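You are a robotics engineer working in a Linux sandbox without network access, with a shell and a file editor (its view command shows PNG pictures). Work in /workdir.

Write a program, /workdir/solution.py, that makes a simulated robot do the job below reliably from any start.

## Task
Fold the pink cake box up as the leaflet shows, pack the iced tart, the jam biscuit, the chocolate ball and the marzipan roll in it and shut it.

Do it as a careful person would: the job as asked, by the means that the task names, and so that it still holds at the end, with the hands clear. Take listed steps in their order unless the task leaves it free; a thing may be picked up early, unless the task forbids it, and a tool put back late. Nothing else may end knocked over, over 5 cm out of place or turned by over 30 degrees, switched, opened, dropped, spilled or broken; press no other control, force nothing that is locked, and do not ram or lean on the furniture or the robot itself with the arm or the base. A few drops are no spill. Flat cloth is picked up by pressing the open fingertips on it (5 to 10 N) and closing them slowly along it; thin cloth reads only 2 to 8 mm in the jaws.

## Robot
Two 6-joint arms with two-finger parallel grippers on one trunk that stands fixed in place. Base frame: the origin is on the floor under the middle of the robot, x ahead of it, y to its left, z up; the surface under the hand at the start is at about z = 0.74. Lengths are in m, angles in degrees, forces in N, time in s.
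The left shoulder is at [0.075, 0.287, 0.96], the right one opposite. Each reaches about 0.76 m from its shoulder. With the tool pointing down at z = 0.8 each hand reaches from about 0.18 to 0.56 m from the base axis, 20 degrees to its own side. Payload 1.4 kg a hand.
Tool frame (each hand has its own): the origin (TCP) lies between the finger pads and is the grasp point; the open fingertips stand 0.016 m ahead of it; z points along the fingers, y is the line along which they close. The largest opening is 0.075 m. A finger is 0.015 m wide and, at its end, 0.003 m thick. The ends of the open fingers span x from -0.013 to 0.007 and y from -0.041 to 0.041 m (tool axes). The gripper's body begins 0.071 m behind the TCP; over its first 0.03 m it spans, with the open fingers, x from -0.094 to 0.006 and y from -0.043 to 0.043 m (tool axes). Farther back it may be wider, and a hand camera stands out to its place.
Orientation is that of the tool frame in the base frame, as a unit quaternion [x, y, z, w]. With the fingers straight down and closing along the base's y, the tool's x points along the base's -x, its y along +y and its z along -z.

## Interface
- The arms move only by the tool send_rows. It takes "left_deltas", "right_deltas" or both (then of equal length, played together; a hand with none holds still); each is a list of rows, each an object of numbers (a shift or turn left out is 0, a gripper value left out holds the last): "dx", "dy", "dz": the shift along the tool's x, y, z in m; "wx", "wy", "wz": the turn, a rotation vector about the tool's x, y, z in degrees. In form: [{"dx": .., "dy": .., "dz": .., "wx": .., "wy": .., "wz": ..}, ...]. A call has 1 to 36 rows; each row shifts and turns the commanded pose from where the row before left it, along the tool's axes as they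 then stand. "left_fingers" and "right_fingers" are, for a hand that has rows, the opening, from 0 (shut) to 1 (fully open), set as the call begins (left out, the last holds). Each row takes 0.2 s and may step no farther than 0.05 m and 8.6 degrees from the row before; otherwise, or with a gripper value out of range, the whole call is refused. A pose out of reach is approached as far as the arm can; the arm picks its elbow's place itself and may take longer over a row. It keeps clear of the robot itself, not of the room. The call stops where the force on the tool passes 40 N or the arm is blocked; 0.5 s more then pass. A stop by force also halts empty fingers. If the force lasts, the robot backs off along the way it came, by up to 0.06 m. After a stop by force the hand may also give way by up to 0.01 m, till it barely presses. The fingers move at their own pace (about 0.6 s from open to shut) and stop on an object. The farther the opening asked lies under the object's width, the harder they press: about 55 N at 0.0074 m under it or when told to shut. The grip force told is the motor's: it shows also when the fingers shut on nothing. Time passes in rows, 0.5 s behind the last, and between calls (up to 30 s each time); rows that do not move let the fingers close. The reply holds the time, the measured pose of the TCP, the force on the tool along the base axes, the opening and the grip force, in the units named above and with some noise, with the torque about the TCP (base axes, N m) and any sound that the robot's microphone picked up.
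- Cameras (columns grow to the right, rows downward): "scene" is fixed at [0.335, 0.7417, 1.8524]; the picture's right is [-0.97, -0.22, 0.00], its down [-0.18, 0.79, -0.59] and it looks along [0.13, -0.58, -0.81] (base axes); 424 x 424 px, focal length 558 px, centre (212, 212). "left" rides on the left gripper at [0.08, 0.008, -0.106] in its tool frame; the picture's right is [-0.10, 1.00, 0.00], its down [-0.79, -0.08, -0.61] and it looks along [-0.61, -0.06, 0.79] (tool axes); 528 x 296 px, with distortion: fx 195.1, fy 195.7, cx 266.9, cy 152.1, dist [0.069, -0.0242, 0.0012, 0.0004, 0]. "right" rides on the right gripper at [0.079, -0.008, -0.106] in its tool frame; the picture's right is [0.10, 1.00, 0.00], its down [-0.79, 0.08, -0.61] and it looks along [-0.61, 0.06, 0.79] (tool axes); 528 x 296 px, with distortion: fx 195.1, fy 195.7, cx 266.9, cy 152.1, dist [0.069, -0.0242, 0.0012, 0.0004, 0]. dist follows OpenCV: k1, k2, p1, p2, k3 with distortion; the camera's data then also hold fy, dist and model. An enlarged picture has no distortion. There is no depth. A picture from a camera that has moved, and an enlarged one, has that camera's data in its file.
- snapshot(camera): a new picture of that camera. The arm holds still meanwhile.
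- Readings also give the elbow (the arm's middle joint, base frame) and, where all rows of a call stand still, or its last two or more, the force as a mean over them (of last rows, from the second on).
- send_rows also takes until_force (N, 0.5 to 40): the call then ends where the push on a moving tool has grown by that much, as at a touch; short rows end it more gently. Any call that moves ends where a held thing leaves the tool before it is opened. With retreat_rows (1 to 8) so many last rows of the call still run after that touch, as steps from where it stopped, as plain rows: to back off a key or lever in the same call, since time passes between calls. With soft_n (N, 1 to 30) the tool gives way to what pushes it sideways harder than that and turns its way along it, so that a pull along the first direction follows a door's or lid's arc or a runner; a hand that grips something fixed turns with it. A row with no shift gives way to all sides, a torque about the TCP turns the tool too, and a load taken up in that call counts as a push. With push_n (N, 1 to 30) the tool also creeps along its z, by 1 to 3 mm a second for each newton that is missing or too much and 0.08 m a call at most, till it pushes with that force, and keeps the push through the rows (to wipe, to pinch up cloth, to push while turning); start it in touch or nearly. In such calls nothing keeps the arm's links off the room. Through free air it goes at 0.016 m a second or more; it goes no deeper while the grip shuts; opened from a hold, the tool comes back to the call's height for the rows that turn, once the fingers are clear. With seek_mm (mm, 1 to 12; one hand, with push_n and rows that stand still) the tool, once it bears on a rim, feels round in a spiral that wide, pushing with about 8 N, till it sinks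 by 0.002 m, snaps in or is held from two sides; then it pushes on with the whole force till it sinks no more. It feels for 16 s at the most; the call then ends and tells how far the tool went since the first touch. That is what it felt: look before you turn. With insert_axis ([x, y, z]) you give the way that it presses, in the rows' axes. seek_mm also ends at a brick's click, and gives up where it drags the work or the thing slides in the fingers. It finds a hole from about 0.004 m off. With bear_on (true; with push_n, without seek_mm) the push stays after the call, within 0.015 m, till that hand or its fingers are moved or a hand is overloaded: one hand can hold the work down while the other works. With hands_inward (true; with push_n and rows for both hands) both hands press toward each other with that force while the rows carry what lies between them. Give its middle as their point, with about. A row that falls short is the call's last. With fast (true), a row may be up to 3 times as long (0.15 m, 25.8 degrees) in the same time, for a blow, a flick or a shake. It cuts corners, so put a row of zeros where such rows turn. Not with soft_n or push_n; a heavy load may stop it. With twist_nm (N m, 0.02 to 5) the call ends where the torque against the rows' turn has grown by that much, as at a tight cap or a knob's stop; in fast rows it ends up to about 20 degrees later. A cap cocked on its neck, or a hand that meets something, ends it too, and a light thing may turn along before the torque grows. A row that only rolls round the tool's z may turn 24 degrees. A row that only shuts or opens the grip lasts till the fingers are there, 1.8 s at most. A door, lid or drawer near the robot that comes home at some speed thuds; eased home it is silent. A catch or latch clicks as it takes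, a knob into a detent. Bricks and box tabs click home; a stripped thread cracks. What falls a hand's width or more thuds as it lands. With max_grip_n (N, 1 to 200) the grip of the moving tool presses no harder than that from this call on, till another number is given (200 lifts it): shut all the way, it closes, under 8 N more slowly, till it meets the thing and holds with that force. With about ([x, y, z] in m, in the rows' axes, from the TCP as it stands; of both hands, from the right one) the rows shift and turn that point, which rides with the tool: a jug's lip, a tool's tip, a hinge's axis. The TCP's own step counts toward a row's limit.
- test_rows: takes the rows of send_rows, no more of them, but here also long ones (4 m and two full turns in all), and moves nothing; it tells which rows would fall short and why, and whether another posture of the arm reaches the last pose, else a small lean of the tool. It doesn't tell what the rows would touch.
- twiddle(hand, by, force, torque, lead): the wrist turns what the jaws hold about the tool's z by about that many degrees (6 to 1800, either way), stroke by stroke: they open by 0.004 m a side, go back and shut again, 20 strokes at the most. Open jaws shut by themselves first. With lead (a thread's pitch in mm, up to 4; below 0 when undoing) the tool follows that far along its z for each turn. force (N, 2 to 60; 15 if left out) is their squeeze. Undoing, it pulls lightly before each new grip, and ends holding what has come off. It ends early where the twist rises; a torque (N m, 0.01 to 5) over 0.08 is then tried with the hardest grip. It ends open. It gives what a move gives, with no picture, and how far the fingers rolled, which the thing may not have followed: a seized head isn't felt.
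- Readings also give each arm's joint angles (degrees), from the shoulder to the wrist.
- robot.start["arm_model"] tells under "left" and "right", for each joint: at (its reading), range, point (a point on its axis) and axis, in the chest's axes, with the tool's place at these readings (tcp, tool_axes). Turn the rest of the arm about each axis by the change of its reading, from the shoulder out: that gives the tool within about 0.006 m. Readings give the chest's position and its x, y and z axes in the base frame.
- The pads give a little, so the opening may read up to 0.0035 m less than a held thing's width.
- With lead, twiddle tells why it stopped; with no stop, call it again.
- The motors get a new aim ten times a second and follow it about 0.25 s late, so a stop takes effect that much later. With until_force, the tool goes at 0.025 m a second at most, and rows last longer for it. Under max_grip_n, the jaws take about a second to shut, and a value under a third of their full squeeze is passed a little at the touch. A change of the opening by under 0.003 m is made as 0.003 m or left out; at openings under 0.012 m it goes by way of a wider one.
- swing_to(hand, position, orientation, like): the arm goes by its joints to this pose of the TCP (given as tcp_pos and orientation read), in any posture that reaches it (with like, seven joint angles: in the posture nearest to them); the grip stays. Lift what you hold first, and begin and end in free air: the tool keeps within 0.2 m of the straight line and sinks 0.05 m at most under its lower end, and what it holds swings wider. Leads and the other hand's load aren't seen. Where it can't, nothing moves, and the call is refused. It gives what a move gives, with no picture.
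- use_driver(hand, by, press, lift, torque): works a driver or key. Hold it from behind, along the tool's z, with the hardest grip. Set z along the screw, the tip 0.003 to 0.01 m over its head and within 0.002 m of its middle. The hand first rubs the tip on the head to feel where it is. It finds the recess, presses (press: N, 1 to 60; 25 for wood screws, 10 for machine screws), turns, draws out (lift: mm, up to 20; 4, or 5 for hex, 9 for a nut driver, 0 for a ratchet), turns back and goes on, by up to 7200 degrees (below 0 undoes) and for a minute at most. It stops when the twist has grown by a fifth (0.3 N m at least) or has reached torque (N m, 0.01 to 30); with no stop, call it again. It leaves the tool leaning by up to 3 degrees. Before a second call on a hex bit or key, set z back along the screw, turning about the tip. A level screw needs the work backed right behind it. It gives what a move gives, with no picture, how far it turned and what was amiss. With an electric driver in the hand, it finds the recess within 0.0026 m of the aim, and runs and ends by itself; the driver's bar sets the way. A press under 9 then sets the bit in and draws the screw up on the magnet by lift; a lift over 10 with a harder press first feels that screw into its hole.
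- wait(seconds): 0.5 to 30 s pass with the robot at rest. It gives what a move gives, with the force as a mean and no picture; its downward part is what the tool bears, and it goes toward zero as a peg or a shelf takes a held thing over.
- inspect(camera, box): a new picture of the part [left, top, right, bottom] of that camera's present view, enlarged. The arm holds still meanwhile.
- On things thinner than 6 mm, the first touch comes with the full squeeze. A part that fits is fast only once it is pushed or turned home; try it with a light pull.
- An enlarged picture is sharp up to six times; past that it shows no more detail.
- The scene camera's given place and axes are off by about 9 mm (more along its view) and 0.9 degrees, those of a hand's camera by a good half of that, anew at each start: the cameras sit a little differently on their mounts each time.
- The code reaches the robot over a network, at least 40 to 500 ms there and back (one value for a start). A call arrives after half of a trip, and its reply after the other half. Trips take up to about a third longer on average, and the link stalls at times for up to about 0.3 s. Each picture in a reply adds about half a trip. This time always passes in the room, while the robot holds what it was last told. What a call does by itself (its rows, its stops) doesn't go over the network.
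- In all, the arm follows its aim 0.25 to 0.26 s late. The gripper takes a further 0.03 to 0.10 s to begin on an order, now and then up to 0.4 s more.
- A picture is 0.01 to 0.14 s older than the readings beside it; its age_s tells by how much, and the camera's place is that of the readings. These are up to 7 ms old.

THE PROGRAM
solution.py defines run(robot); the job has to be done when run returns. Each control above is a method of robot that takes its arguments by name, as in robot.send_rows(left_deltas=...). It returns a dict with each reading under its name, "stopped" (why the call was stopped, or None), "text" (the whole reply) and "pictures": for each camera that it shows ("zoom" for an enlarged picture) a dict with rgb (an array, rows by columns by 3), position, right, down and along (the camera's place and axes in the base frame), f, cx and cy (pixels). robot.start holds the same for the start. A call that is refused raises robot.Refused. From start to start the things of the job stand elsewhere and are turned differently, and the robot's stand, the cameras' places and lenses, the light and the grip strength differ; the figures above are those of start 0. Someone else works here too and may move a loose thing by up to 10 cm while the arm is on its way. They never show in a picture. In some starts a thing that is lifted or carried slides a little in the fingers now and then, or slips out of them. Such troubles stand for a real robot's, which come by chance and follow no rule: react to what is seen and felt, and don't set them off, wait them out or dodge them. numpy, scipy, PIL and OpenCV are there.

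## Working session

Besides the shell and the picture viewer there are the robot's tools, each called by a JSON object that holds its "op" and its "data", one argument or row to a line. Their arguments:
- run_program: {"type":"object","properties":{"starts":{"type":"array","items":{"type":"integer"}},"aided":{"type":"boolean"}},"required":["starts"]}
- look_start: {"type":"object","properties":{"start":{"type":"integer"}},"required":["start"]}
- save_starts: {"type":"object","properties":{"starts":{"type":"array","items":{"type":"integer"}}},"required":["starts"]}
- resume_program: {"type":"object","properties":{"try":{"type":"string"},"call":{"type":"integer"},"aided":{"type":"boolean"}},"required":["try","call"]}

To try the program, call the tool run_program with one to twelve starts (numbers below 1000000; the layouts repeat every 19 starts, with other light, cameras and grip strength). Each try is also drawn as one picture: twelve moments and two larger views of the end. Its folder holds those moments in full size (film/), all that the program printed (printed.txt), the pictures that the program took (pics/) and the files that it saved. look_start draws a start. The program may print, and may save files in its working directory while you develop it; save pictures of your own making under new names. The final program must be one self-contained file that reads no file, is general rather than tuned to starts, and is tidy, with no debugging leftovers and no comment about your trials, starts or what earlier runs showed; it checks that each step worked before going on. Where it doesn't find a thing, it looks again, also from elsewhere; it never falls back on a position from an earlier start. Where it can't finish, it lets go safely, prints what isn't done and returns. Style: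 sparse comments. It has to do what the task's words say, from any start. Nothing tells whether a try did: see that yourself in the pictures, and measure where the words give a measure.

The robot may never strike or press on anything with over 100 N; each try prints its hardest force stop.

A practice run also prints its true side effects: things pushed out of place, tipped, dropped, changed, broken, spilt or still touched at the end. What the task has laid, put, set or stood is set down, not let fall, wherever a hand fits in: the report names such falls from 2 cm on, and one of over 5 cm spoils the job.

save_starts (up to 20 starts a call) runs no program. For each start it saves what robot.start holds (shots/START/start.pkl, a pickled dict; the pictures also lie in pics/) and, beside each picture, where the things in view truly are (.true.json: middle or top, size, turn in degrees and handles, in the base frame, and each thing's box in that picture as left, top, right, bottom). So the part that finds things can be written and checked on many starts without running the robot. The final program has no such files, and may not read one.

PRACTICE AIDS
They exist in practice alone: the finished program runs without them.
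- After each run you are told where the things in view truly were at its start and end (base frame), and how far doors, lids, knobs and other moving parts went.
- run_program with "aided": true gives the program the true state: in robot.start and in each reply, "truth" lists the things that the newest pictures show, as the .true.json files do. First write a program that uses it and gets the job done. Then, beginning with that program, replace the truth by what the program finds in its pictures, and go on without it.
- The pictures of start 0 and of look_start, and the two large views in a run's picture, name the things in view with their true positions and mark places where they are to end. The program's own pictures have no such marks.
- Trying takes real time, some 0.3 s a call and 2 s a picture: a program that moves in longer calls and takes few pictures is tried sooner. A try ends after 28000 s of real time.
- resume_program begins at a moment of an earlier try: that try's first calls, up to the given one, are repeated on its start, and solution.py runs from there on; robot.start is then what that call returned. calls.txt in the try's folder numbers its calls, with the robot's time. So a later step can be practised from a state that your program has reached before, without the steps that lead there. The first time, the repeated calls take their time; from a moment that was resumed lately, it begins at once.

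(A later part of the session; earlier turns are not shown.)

View /workdir/m.png

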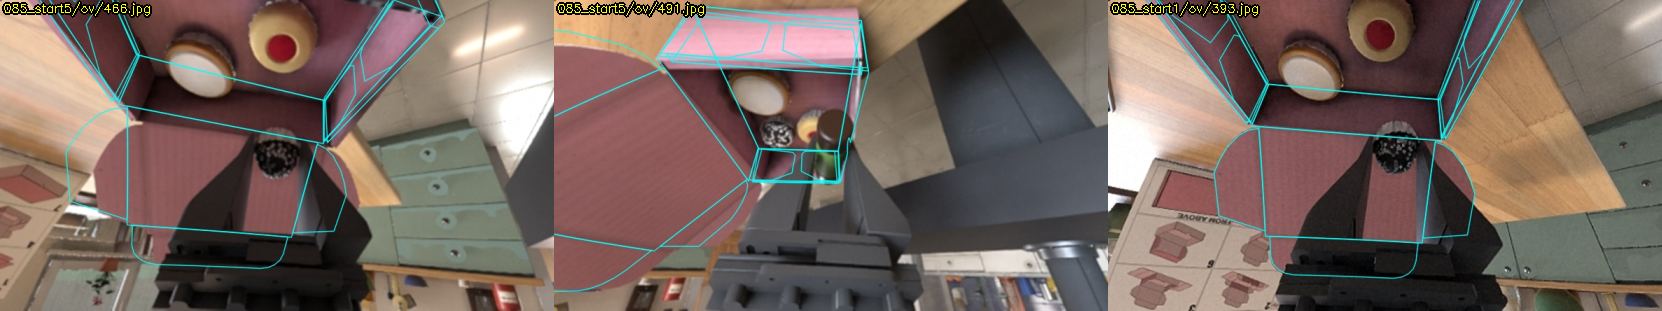

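```bash
cd /workdir; wc -l src/*.py; cat src/a_geometry.py src/b_vision.py
```

```text
  222 src/a_geometry.py
  257 src/b_vision.py
  349 src/c_rig.py
  138 src/d_hands.py
  407 src/e_fold.py
  232 src/f_pack.py
  257 src/g_shut.py
   41 src/h_job.py
 1903 total
"""Folds the roll-end cake box, packs the four cakes and shuts it. Lengths are in mm, angles in degrees."""
from collections import namedtuple
from itertools import product
from operator import attrgetter

import cv2
import numpy as np
from scipy.ndimage import gaussian_filter1d, map_coordinates
from scipy.spatial.distance import cdist
from scipy.spatial.transform import Rotation

X, Y, Z = np.eye(3)
O = np.zeros(3)
DOWN = np.diag([-1.0, 1.0, -1.0])
TABLE = 740.0


class Failure(Exception):
    pass


def vec(*values):
    return np.array(values, float)


def unit(v):
    return np.asarray(v, float) / np.linalg.norm(v)


def turn(rotvec):
    return cv2.Rodrigues(np.radians(np.asarray(rotvec, float)))[0]


def rot(axis, angle):
    return turn(unit(axis) * angle)


def rotvec(R):
    return np.degrees(Rotation.from_matrix(R).as_rotvec())


def heading(angle):
    return rot(Z, angle) @ X


def bearing(v):
    return np.degrees(np.arctan2(v[1], v[0]))


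def wrap(angle, period=360):
    return (angle + period / 2) % period - period / 2


# ---------------------------------------------------------------- arm kinematics; a pose is (fingertips, tool axes)

TIP = vec(0, 0, 16)
JOINT_RANGE = np.array([[-148, 173], [-88, 118], [32, 175], [-88, 88], [2, 178], [-118, 118]], float)
JOINT_STIFFNESS = vec(80, 80, 80, 10, 10, 10) * 1000
JOINT_DRAG = vec(0.1, 0.35, 0.28, 0.17, 0.17, 0.17)
UPPER_ARM, FOREARM, ELBOW_BEND, REACH = 264.0, 252.3, np.radians(13.77), 507.0


def shoulder(side):
    return vec(60, 300 * side, 960)


def inverse(side, tip, R, reach=np.inf):
    wrist = tip - 43.8 * R[:, 0] - 182.4 * R[:, 2] - shoulder(side)
    out = heading(bearing(wrist))
    z = R[:, 2]
    pitch = np.arctan2(z @ out, z[2]) % (2 * np.pi)
    r, h = wrist @ out - 20 - 74 * np.sin(pitch), wrist[2] - 74 * np.cos(pitch)
    r = min(r, np.sqrt(reach ** 2 - h * h))
    c = (r * r + h * h - UPPER_ARM ** 2 - FOREARM ** 2) / (2 * UPPER_ARM * FOREARM)
    elbow = np.arccos(np.clip(c, -1, 1))
    q2 = np.arctan2(r, h) - np.arctan2(FOREARM * np.sin(elbow), UPPER_ARM + FOREARM * np.cos(elbow))
    q3 = elbow + ELBOW_BEND
    x = out * np.cos(pitch) - Z * np.sin(pitch)
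    roll = np.arctan2(np.cross(x, R[:, 0]) @ z, x @ R[:, 0])
    lean = np.arcsin(np.clip(z @ np.cross(Z, out), -1, 1))
    return np.degrees([-side * np.arctan2(out[1], out[0]), q2, q3, pitch - q2 - q3,
                       np.pi / 2 + side * lean, -side * roll])


def links(side, joints):
    """The pose, and a point on each joint's axis and that axis."""
    q = np.radians(joints)
    out = heading(-side * joints[0])
    across = vec(-out[1], out[0], 0)
    link = lambda a: out * np.sin(a) + Z * np.cos(a)
    pitch = q[1] + q[2] + q[3]
    p2 = shoulder(side) + 20 * out
    p3 = p2 + UPPER_ARM * link(q[1])
    p4 = p3 + FOREARM * link(q[1] + q[2] - ELBOW_BEND)
    p5 = p4 + 74 * link(pitch)
    lean = side * (q[4] - np.pi / 2)
    x0, z = link(pitch + np.pi / 2), link(pitch) * np.cos(lean) + across * np.sin(lean)
    x = rot(z, -side * joints[5]) @ x0
    points = np.array([shoulder(side), p2, p3, p4, p5, p5])
    axes = np.array([-side * Z, across, across, across, -side * x0, -side * z])
    return p5 + 43.8 * x + 182.4 * z, np.c_[x, np.cross(z, x), z], points, axes


def forward(side, joints):
    return links(side, joints)[:2]


def jacobian(side, joints):
    tip, _, points, axes = links(side, joints)
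    return np.c_[np.cross(axes, tip - points), axes].T


def within_reach(side, tip, R):
    """The pose, drawn in toward the shoulder and turned as far as the joints' ranges call for."""
    return forward(side, np.clip(inverse(side, tip, R, 504), JOINT_RANGE[:, 0] + 2, JOINT_RANGE[:, 1] - 2))


def joint_margin(joints):
    return min(np.min(joints - JOINT_RANGE[:, 0]), np.min(JOINT_RANGE[:, 1] - joints))


HAND_BALLS = np.array([[-50, 0, -155], [-80, 54, -84], [-80, -54, -84], [85, 0, -134], [15, 0, -120],
                       [-12, 55, -55], [-12, -55, -55], [0, 30, -10], [0, -30, -10]], float)
BALL_RADII = vec(50, 20, 20, 36, 22, 28, 24, 22, 14, 14, 14, 8, 12, 12, 8, 8)


def arm_balls(side, joints):
    """The centres of balls that cover the arm from the elbow on."""
    tip, R, (_, _, elbow, wrist, hub, _), axes = links(side, joints)
    motor = 75 * side * axes[4]
    return np.r_[np.linspace(elbow, wrist, 4), [(wrist + hub) / 2 + motor, hub + motor, hub], tip + HAND_BALLS @ R.T]


def hand_hulls(opening):
    """The corners of the two fingers and of the gripper's body, in the tool's axes from the fingertips."""
    finger = np.array([[4, 0, 0], [-4, 3, 0], *product((7, -70), (0, 27), (-86,))]) + opening / 2 * Y
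    return finger, finger * [1, -1, 1], np.array(list(product((7, -94), (-50, 50), (-86, -110))))


def hand_distance(points, opening):
    """How far points, given in the tool's axes from the fingertips, are from the fingers, gripper and camera."""
    x, y, height = points[:, 0], np.abs(points[:, 1]), -points[:, 2]
    fingers = np.max([x - 7, 0.6 * (-x - 7 - 1.4 * height), opening / 2 - y, y - opening / 2 - 2.5 - 0.3 * height,
                      -height, height - 63], 0)
    body = np.max([x - 7, -x - 94, y - 40 - 0.27 * opening, 63 - height], 0)
    return np.min([fingers, body, np.linalg.norm(points - [80, 0, -130], axis=1) - 30], 0)


# ---------------------------------------------------------------- the box; x points to the lid, y to the left

CARD = 1.5
HALF_DEPTH, HALF_WIDTH, HEIGHT = 58.5, 90.8, 52.0
EAR = [(60, 88.5), (60, 138.5), (64.5, 142.5), (93, 142.5), (106.5, 118), (109, 88.5)]
WING = [(112.5, 82.4), (114.5, 91), (120, 100), (133, 112), (146, 120), (158, 125.5), (202.5, 125.5), (217.5, 82.4)]


def mirrored(half):
    return half + [(x, -y) for x, y in half[::-1]]


def scaled(outline, sx, sy):
    return [(x * sx, y * sy) for x, y in outline]


# Each panel: its parent, a point on its crease, the crease's axis and its outline on the flat blank.
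PANELS = {
    'floor': (None, O, X, mirrored([(-58.5, 90.8), (58.5, 90.8)])),
    'front': ('floor', -58.5 * X, Y, mirrored([(-100.2, 3), (-103, 7.4), (-110.5, 10.5), (-110.5, 88.5), (-58.5, 88.5)])),
    'back': ('floor', 58.5 * X, -Y, mirrored([(58.5, 88.5), (110.7, 88.5)])),
    'lid': ('back', 110.7 * X, -Y, mirrored([(110.7, 82.4), (223.5, 82.4)])),
    'tuck': ('lid', 223.5 * X, -Y, mirrored([(223.5, 78), (247, 78), (256, 76), (263, 71), (267.5, 64), (269.5, 55)])),
}
for _name, _s in (('left', 1), ('right', -1)):
    for _part, _parent, _y, _outline in (
            ('outer', 'floor', 90.8, [(-58.5, 90.8), (-58.5, 142.8), (58.5, 142.8), (58.5, 90.8)]),
            ('top', _name + ' outer', 142.8, [(-55.5, 142.8), (-55.5, 147.6), (55.5, 147.6), (55.5, 142.8)]),
            ('inner', _name + ' top', 147.6, [(-55.5, 147.6), (-52.7, 197.2), (52.7, 197.2), (55.5, 147.6)]),
            ('front ear', 'front', 88.5, scaled(EAR, -1, 1)),
            ('back ear', 'back', 88.5, EAR),
            ('wing', 'lid', 82.4, WING)):
        PANELS[f'{_name} {_part}'] = (_parent, _y * _s * Y, _s * X, scaled(_outline, 1, _s))
FLAPS = list(PANELS)[1:]


def panel_frames(angles):
    """Where each panel's flat coordinates lie in the box's frame, for the angles of FLAPS."""
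    frames = {'floor': (CARD / 2 * Z, np.eye(3))}
    for name, angle in zip(FLAPS, angles):
        parent, point, axis, _ = PANELS[name]
        (o, R), Q = frames[parent], turn(axis * angle)
        frames[name] = (o + R @ (point - Q @ point), R @ Q)
    return frames


def rim_points(step):
    points, tangents, owners = [], [], []
    for i, (_, _, _, outline) in enumerate(PANELS.values()):
        corners = np.c_[outline, np.zeros(len(outline))]
        for a, b in zip(corners, np.roll(corners, -1, 0)):
            n = int(np.ceil(np.linalg.norm(b - a) / step))
            points += [a + (b - a) * k / n for k in range(n)]
            tangents += [(b - a) / n] * n
            owners += [i] * n
    return np.array(points), np.array(tangents), np.array(owners)


def face_points(step):
    grid = np.mgrid[-110:270:step, -192:197:step].reshape(2, -1).T.astype(float)
    inside = [(x, y, 0, i) for i, panel in enumerate(PANELS.values()) for x, y in grid
              if cv2.pointPolygonTest(np.float32(panel[3]), (x, y), True) > 1]
    return np.array(inside)[:, :3], np.array(inside)[:, 3].astype(int)


RIM, RIM_STEP, RIM_OWNER = rim_points(5)
FACE, FACE_OWNER = face_points(16)


def place(angles, points, owners):
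    origins, axes = map(np.array, zip(*panel_frames(angles).values()))
    return origins[owners] + np.einsum('nij,nj->ni', axes[owners], points), axes[owners]


# ---------------------------------------------------------------- pictures

class Picture:
    def __init__(self, data):
        self.rgb = np.asarray(data['rgb'])
        self.position = np.array(data['position']) * 1000
        self.axes = Rotation.from_matrix(np.c_[data['right'], data['down'], data['along']]).as_matrix()
        self.focal = vec(data['f'], data.get('fy', data['f']))
        self.centre = vec(data['cx'], data['cy']) - 0.5
        self.distortion = np.array(data.get('dist', [0] * 5), float)
        self.smooth = cv2.GaussianBlur(self.rgb.astype(np.float32), (0, 0), 0.7)
        logs = np.log(self.smooth + 8)
        self.pinkness = 0.6 * logs[..., 0] + logs[..., 2] - 1.6 * logs[..., 1]
        self.brightness = self.smooth.max(2)
        self.dark = self.brightness < 0.45 * np.percentile(self.brightness, 75)
        reddish = (logs[..., 0] > logs[..., 1] + 0.15) & (self.brightness > 45)
        candidates = self.pinkness[reddish & (self.pinkness > 0.12) & (self.brightness > 90)]
        self.pinkness -= np.median(candidates) if len(candidates) > 500 else 0.25
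        self.pink = cv2.morphologyEx(np.uint8(reddish & (self.pinkness > -0.11)), cv2.MORPH_OPEN, np.ones((3, 3))) > 0
        self.hidden = np.zeros(self.pink.shape, np.uint8)
        self.hide([], 0)

    def project(self, points):
        """Pixels of points given in the camera's axes."""
        xy = points[..., :2] / np.maximum(points[..., 2:], 2)
        r2 = np.minimum(np.sum(xy * xy, -1, keepdims=True), 3)
        k1, k2, p1, p2, _ = self.distortion
        xy = xy * (1 + k1 * r2 + k2 * r2 * r2 + 2 * (xy @ [p2, p1])[..., None] * (r2 < 3)) + r2 * [p2, p1]
        return self.centre + self.focal * xy

    def hide(self, hulls, margin):
        """Marks where parts of the robot, given by points in the camera's axes, may cover things."""
        for hull in hulls:
            if hull[:, 2].max() > 20:
                outline = cv2.convexHull(np.int32(np.clip(self.project(hull), -1e4, 1e4)))
                cv2.fillConvexPoly(self.hidden, outline, 1)
                cv2.polylines(self.hidden, [outline], True, 1, 2 * margin)
        self.pink &= ~(self.dark & (self.hidden > 0))
        self.evidence = np.where(self.pink, 1, np.where(self.dark, 0, -1)).astype(np.int8)

    def rays(self, pixels):
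        K = np.array([[self.focal[0], 0, self.centre[0]], [0, self.focal[1], self.centre[1]], [0, 0, 1]])
        xy = cv2.undistortPoints(np.asarray(pixels, float).reshape(-1, 1, 2), K, self.distortion).reshape(-1, 2)
        return np.c_[xy, np.ones(len(xy))]

    def holds(self, pixels, border=0):
        return np.all((pixels >= border) & (pixels <= np.array(self.rgb.shape[1::-1]) - 1 - border), -1)

    def lookup(self, image, pixels):
        """The image's value at each pixel, 0 outside of it."""
        inside = self.holds(pixels)
        u, v = np.moveaxis(np.rint(pixels * inside[..., None]).astype(int), -1, 0)
        return image[v, u] * inside

    def silhouette(self, position, axes, angles):
        pixels = self.project((place(angles, RIM, RIM_OWNER)[0] - position) @ axes)
        pixels = np.int32(np.clip(pixels, -2e4, 2e4) * 8)
        mask = np.zeros(self.rgb.shape[:2], np.uint8)
        for i in range(len(PANELS)):
            cv2.fillPoly(mask, [pixels[RIM_OWNER == i]], 1, shift=3)
        return mask

    def agreement(self, position, axes, angles):
        return int(np.sum(self.evidence * self.silhouette(position, axes, angles)))

    def match_outline(self, position, axes, angles, span):
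        """The rim points on the box's silhouette, with the pixel and normal of the pink edge nearest to each."""
        points, frames = place(angles, RIM + RIM_STEP / 2, RIM_OWNER)
        facing = np.sign(np.sum(frames[:, :, 2] * (position - points), 1))[:, None]
        points = points + facing * frames[:, :, 2] * CARD / 2
        pixels = self.project((points - position) @ axes)
        ahead = points + 0.2 * np.einsum('nij,nj->ni', frames, RIM_STEP)
        normals = (self.project((ahead - position) @ axes) - pixels)[:, ::-1] * [-1, 1]
        normals /= np.linalg.norm(normals, axis=1, keepdims=True) + 1e-9
        mask = self.silhouette(position, axes, angles).astype(int)
        side = self.lookup(mask, pixels - 3.5 * normals) - self.lookup(mask, pixels + 3.5 * normals)
        use = np.flatnonzero((side != 0) & self.holds(pixels, 5) & ((points - position) @ axes[:, 2] > 40))
        pixels, normals = pixels[use], normals[use] * side[use, None]
        offsets = np.arange(-span - 3, span + 3.1, 0.5)
        where = np.moveaxis(pixels[:, None] + offsets[:, None] * normals[:, None], -1, 0)[::-1]
        pinkness = map_coordinates(self.pinkness, where, order=1, mode='nearest')
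        brightness = map_coordinates(self.brightness, where, order=1, mode='nearest')
        slope = -2 * gaussian_filter1d(pinkness, 2, order=1, axis=1)
        hidden = map_coordinates(self.hidden, where, order=0, mode='nearest') > 0
        lit = np.roll(brightness, -6, 1) > 0.6 * np.roll(brightness, 6, 1)
        beyond = self.lookup(self.pink, np.moveaxis(where[::-1], 0, -1) + 7 * normals[:, None])
        usable = (lit | ~hidden) & (np.roll(pinkness, 6, 1) > -0.13) & (beyond == 0)
        usable[:, :6] = usable[:, -6:] = False
        best = np.argmax(slope * usable * np.exp(-0.35 * (offsets / span) ** 2), 1).clip(1, len(offsets) - 2)
        rows = np.arange(len(use))
        a, b, c = (slope[rows, best + k] for k in (-1, 0, 1))
        shift = offsets[best] + np.clip(0.25 * (a - c) / np.minimum(a - 2 * b + c, -1e-9), -0.5, 0.5)
        found = (b > 0.035) & usable[rows, best]
        local = (RIM + RIM_STEP / 2 + facing * Z * CARD / 2)[use][found]
        return local, RIM_OWNER[use][found], (pixels + shift[:, None] * normals)[found], normals[found]

    def fingertips(self, expected):
        """The pixels where the flanks of the two open fingers meet, or None against a busy background."""
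        grey = cv2.GaussianBlur(self.rgb.astype(np.float32).max(2), (0, 0), 0.5)
        tips = []
        for u0, v0 in np.rint(expected).astype(int):
            patch = grey[v0 - 22:v0 + 45, u0 - 35:u0 + 36]
            finger, ground = np.percentile(patch[-12:], 10), np.median(patch[:15])
            labels = cv2.connectedComponents(np.uint8(patch < finger + 0.45 * (ground - finger)))[1]
            if not labels[-1].any():
                return None
            blob = labels == np.bincount(labels[-1][labels[-1] > 0]).argmax()
            top = np.flatnonzero(blob.any(1))[0]
            if not 2 <= top <= 42:
                return None
            rows, flanks = np.arange(top + 4, top + 20), []
            for row in rows:
                columns = np.flatnonzero(blob[row])
                if columns[0] < 5 or columns[-1] > 65:
                    return None
                for column, way in ((columns[0], -1), (columns[-1], 1)):
                    profile = patch[row, column + way * np.arange(-2, 5)]
                    low, high = min(profile[:3].min(), patch[row, columns].min() + 15), profile[-2:].mean()
                    below = np.flatnonzero(profile[:-1] < (low + high) / 2)
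                    if len(below) == 0 or high - low < 25:
                        return None
                    k = below[-1]
                    part = ((low + high) / 2 - profile[k]) / max(profile[k + 1] - profile[k], 1e-3)
                    flanks.append(column + way * (k - 2 + part))
            flanks = np.reshape(flanks, (-1, 2))
            slopes, starts = np.polyfit(rows, flanks, 1)
            if np.std(rows[:, None] * slopes + starts - flanks, 0).max() > 0.5:
                return None
            row = (7 - (starts[1] - starts[0])) / (slopes[1] - slopes[0])
            tips.append((u0 - 35 + np.mean(slopes * row + starts), v0 - 22 + row))
        return np.array(tips)


def fit_box(picture, position, axes, angles, covariance, spans):
    """Corrects the camera's pose in the box's frame and the flaps' angles, whose joint covariance is given.
    Returns the correction, its covariance and how many rim points agree with it."""
    prior = np.linalg.inv(covariance)
    change, information, inliers = np.zeros(len(prior)), prior, 0
    for span in spans:
        p, R, a = position + change[:3], turn(change[3:6]) @ axes, angles + change[6:]
        local, owners, pixels, normals = picture.match_outline(p, R, a, span)
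        if len(local) < 12:
            return change, np.linalg.inv(information), 0

        def misfit(d):
            points = place(angles + d[6:], local, owners)[0] - position - d[:3]
            return np.sum((picture.project(points @ turn(d[3:6]) @ axes) - pixels) * normals, 1)

        error = misfit(change)
        J = np.array([(misfit(change + 0.01 * e) - error) / 0.01 for e in np.eye(len(prior))]).T
        error, origin = error - J @ change, change
        for k in range(10):
            weights = 0.4 / (1 + ((error + J @ change) / max(0.8, span / 3 * 0.75 ** k)) ** 2)
            information = J.T @ (J * weights[:, None]) + prior
            change = -np.linalg.solve(information, J.T @ (weights * error))
        inliers = int(np.sum(np.abs(misfit(change)) < 1.3))
        if span <= 6 and np.abs(J @ (change - origin)).max() < 0.5:
            break
    return change, np.linalg.inv(information), inliers


def search_box(views, angles, centre, reach, yaws):
    """The box poses (x, y, yaw) around centre that best cover the pink in views of (picture, position, axes)."""
    points = place(angles, FACE, FACE_OWNER)[0]
    shifts = np.mgrid[-reach:reach + 1:12, -reach:reach + 1:12, 0:1].reshape(3, -1).T + vec(*centre[:2], TABLE)
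    best = []
    for yaw in yaws:
        score = 0
        for picture, position, axes in views:
            worth = cv2.GaussianBlur(np.where(picture.evidence < 0, -2, picture.evidence).astype(np.float32), (0, 0), 3)
            seen = np.float32((shifts - position) @ axes)[:, None] + np.float32(points @ rot(Z, yaw).T @ axes)
            score = score + picture.lookup(worth, picture.project(seen)).sum(1)
        best.append((score.max(), *shifts[score.argmax(), :2], yaw))
    best = np.array(best)
    peaks = (best[:, 0] >= np.roll(best[:, 0], 1)) & (best[:, 0] >= np.roll(best[:, 0], -1))
    return best[peaks][np.argsort(-best[peaks, 0])][:3, 1:]


# ---------------------------------------------------------------- the cakes

# Colours as yellowness, redness, lightness and speckle against the tray's.
PAPER, ICING, PASTRY, DOUGH, JAM, SPRINKLED, DIPPED, MARZIPAN = np.array([
    [0.08, 0.05, -0.25, 0], [-0.12, -0.04, 0.08, 0], [0.35, 0.2, -0.1, 0], [0.31, 0.1, -0.08, 0],
    [0.05, 0.55, -0.18, 0], [0, 0.05, -0.42, 0.45], [0, 0.07, -0.4, 0], [0.4, -0.28, -0.17, 0]])
TRAY, FLOOR = TABLE + 4, TABLE + CARD
GROUNDS = {TRAY: np.zeros(4), TABLE: vec(0.22, 0.15, -0.06, 0), FLOOR: vec(-0.05, 0.4, -0.2, 0)}
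# A cake's shape is a pile of (colour, rings as radius and place along its axis); the roll lies on its side.
Cake = namedtuple('Cake', 'width height spot shape')
CAKES = {
    'iced tart': Cake(54, 25, (26, -35), [(PAPER, (20, 0), (26.5, 15)), (PASTRY, (25.5, 15), (24.5, 21)), (ICING, (21.5, 22), (17, 25))]),
    'jam biscuit': Cake(48, 24, (-21, 24), [(PAPER, (18, 0), (23.5, 11)), (DOUGH, (22.5, 11), (21.5, 17), (15, 23)), (JAM, (9.5, 24))]),
    'chocolate ball': Cake(42, 30, (26, 43), [(PAPER, (15, 0), (19, 11)), (SPRINKLED, (17, 11), (15, 19), (6, 27))]),
    'marzipan roll': Cake(26, 25, (-25, -41), [(DIPPED, (13, -33), (13, -20)), (MARZIPAN, (12.5, -20), (12.5, 20)), (DIPPED, (13, 20), (13, 33))]),
}
RING = np.array([heading(angle) for angle in range(0, 360, 15)])
Find = namedtuple('Find', 'score foot axis')


def draw_cake(cake, foot, axis, eye, pixel):
    """How a cake looks from eye, cast on the level 15 above its foot, and the mask of it and its surroundings."""
    half, centre = int(64 / pixel), foot + 15 * Z
    mask = np.zeros((2 * half + 1, 2 * half + 1), np.uint8)
    image = np.float32(mask[..., None] + GROUNDS[foot[2]])
    base, R = foot, np.eye(3)
    if axis is not None:
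        base, R = foot + cake.height / 2 * Z, rot(Z, axis + 180 * (heading(axis) @ (eye - foot) < 0)) @ rot(Y, 90)
    for colour, *rings in cake.shape:
        points = base + np.vstack([radius * RING + along * Z for radius, along in rings]) @ R.T - eye
        cast = eye + points * (centre[2] - eye[2]) / points[:, 2:] - centre
        outline = cv2.convexHull(np.int32(16 * (half + cast[:, 1::-1] / pixel)))
        cv2.fillConvexPoly(image, outline, colour.tolist(), shift=4)
        cv2.fillConvexPoly(mask, outline, 1, shift=4)
    blur = np.hypot(np.linalg.norm(eye - foot) / 170, 1.5) / pixel
    return cv2.GaussianBlur(image, (0, 0), blur), cv2.distanceTransform(1 - mask, cv2.DIST_L2, 3) < 8 / pixel


def match_cake(colours, picture, eye, axes, cake, foot, turns, reach, pixel):
    """The best place for a cake within a square around foot."""
    n = int(reach / pixel) + int(64 / pixel)
    grid = np.mgrid[-n:n + 1, -n:n + 1, 0:1][..., 0].transpose(1, 2, 0) * pixel + foot + 15 * Z
    pixels = np.float32(picture.project((grid - eye) @ axes))
    seen = np.float32(picture.lookup(1 - picture.hidden, pixels))
    if seen.mean() < 0.1:
        return Find(0, foot, None)
    patch = cv2.GaussianBlur(cv2.remap(colours, pixels, None, cv2.INTER_LINEAR), (0, 0), 1.5 / pixel) * seen[..., None]
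    power, finds = np.sum(patch ** 2, 2), []
    slide = lambda image, kernel: cv2.matchTemplate(image, np.float32(kernel), cv2.TM_CCORR)
    for axis in turns:
        drawing, mask = draw_cake(cake, foot, axis, eye, pixel)
        drawing = (drawing - drawing[mask].mean(0)) * mask[..., None]
        count = np.maximum(slide(seen, mask), 1)
        means = [slide(patch[..., k], mask) / count for k in range(4)]
        common = slide(patch, drawing) - sum(means[k] * slide(seen, drawing[..., k]) for k in range(4))
        spread, energy = slide(power, mask) - count * sum(mean ** 2 for mean in means), np.sum(drawing ** 2)
        scores = common / np.sqrt(energy * np.maximum(spread, 0.25 * energy))
        best = np.unravel_index(scores.argmax(), scores.shape)
        finds.append(Find(scores[best], foot + np.r_[np.array(best) - int(reach / pixel), 0] * pixel, axis))
    return max(finds, key=attrgetter('score'))


def find_cake(picture, eye, axes, name, around, reach):
    """Searches a picture for a cake that stands within reach of a place, and on its level."""
    cake, lying = CAKES[name], name == 'marzipan roll'
    plain = logs = np.log(picture.smooth + 8)
    size = max(2, int(700 / np.linalg.norm(around - eye)))
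    if name == 'chocolate ball':
        plain = cv2.morphologyEx(logs, cv2.MORPH_OPEN, cv2.getStructuringElement(cv2.MORPH_ELLIPSE, (2 * size + 1,) * 2))
    speckle = cv2.GaussianBlur(np.minimum(4 * (logs - plain).mean(2), 1), (0, 0), size / 2)
    colours = np.float32(np.dstack([plain @ np.array([[0.5, 0.5, -1], [1, -1, 0], [0.16, 0.16, 0.08]]).T, speckle]))
    match = lambda *arguments: match_cake(colours, picture, eye, axes, cake, *arguments)
    count = int(np.ceil(reach / 60))
    tiles = (np.arange(count) * 2 + 1 - count) * reach / count
    finds = [match(around + [dx, dy, 0], range(0, 180, 20) if lying else [None], reach / count, 3) for dx, dy in product(tiles, tiles)]
    finds = sorted(finds, key=attrgetter('score'))[-3:]
    for span, step, pixel in ((8, 5, 1.5), (3, 1.5, 0.7)):
        finds = [match(foot, axis + step * np.arange(-2, 3) if lying else [None], span, pixel) for score, foot, axis in finds if score > 0]
    return max(finds, key=attrgetter('score'), default=Find(0, around, None))
```

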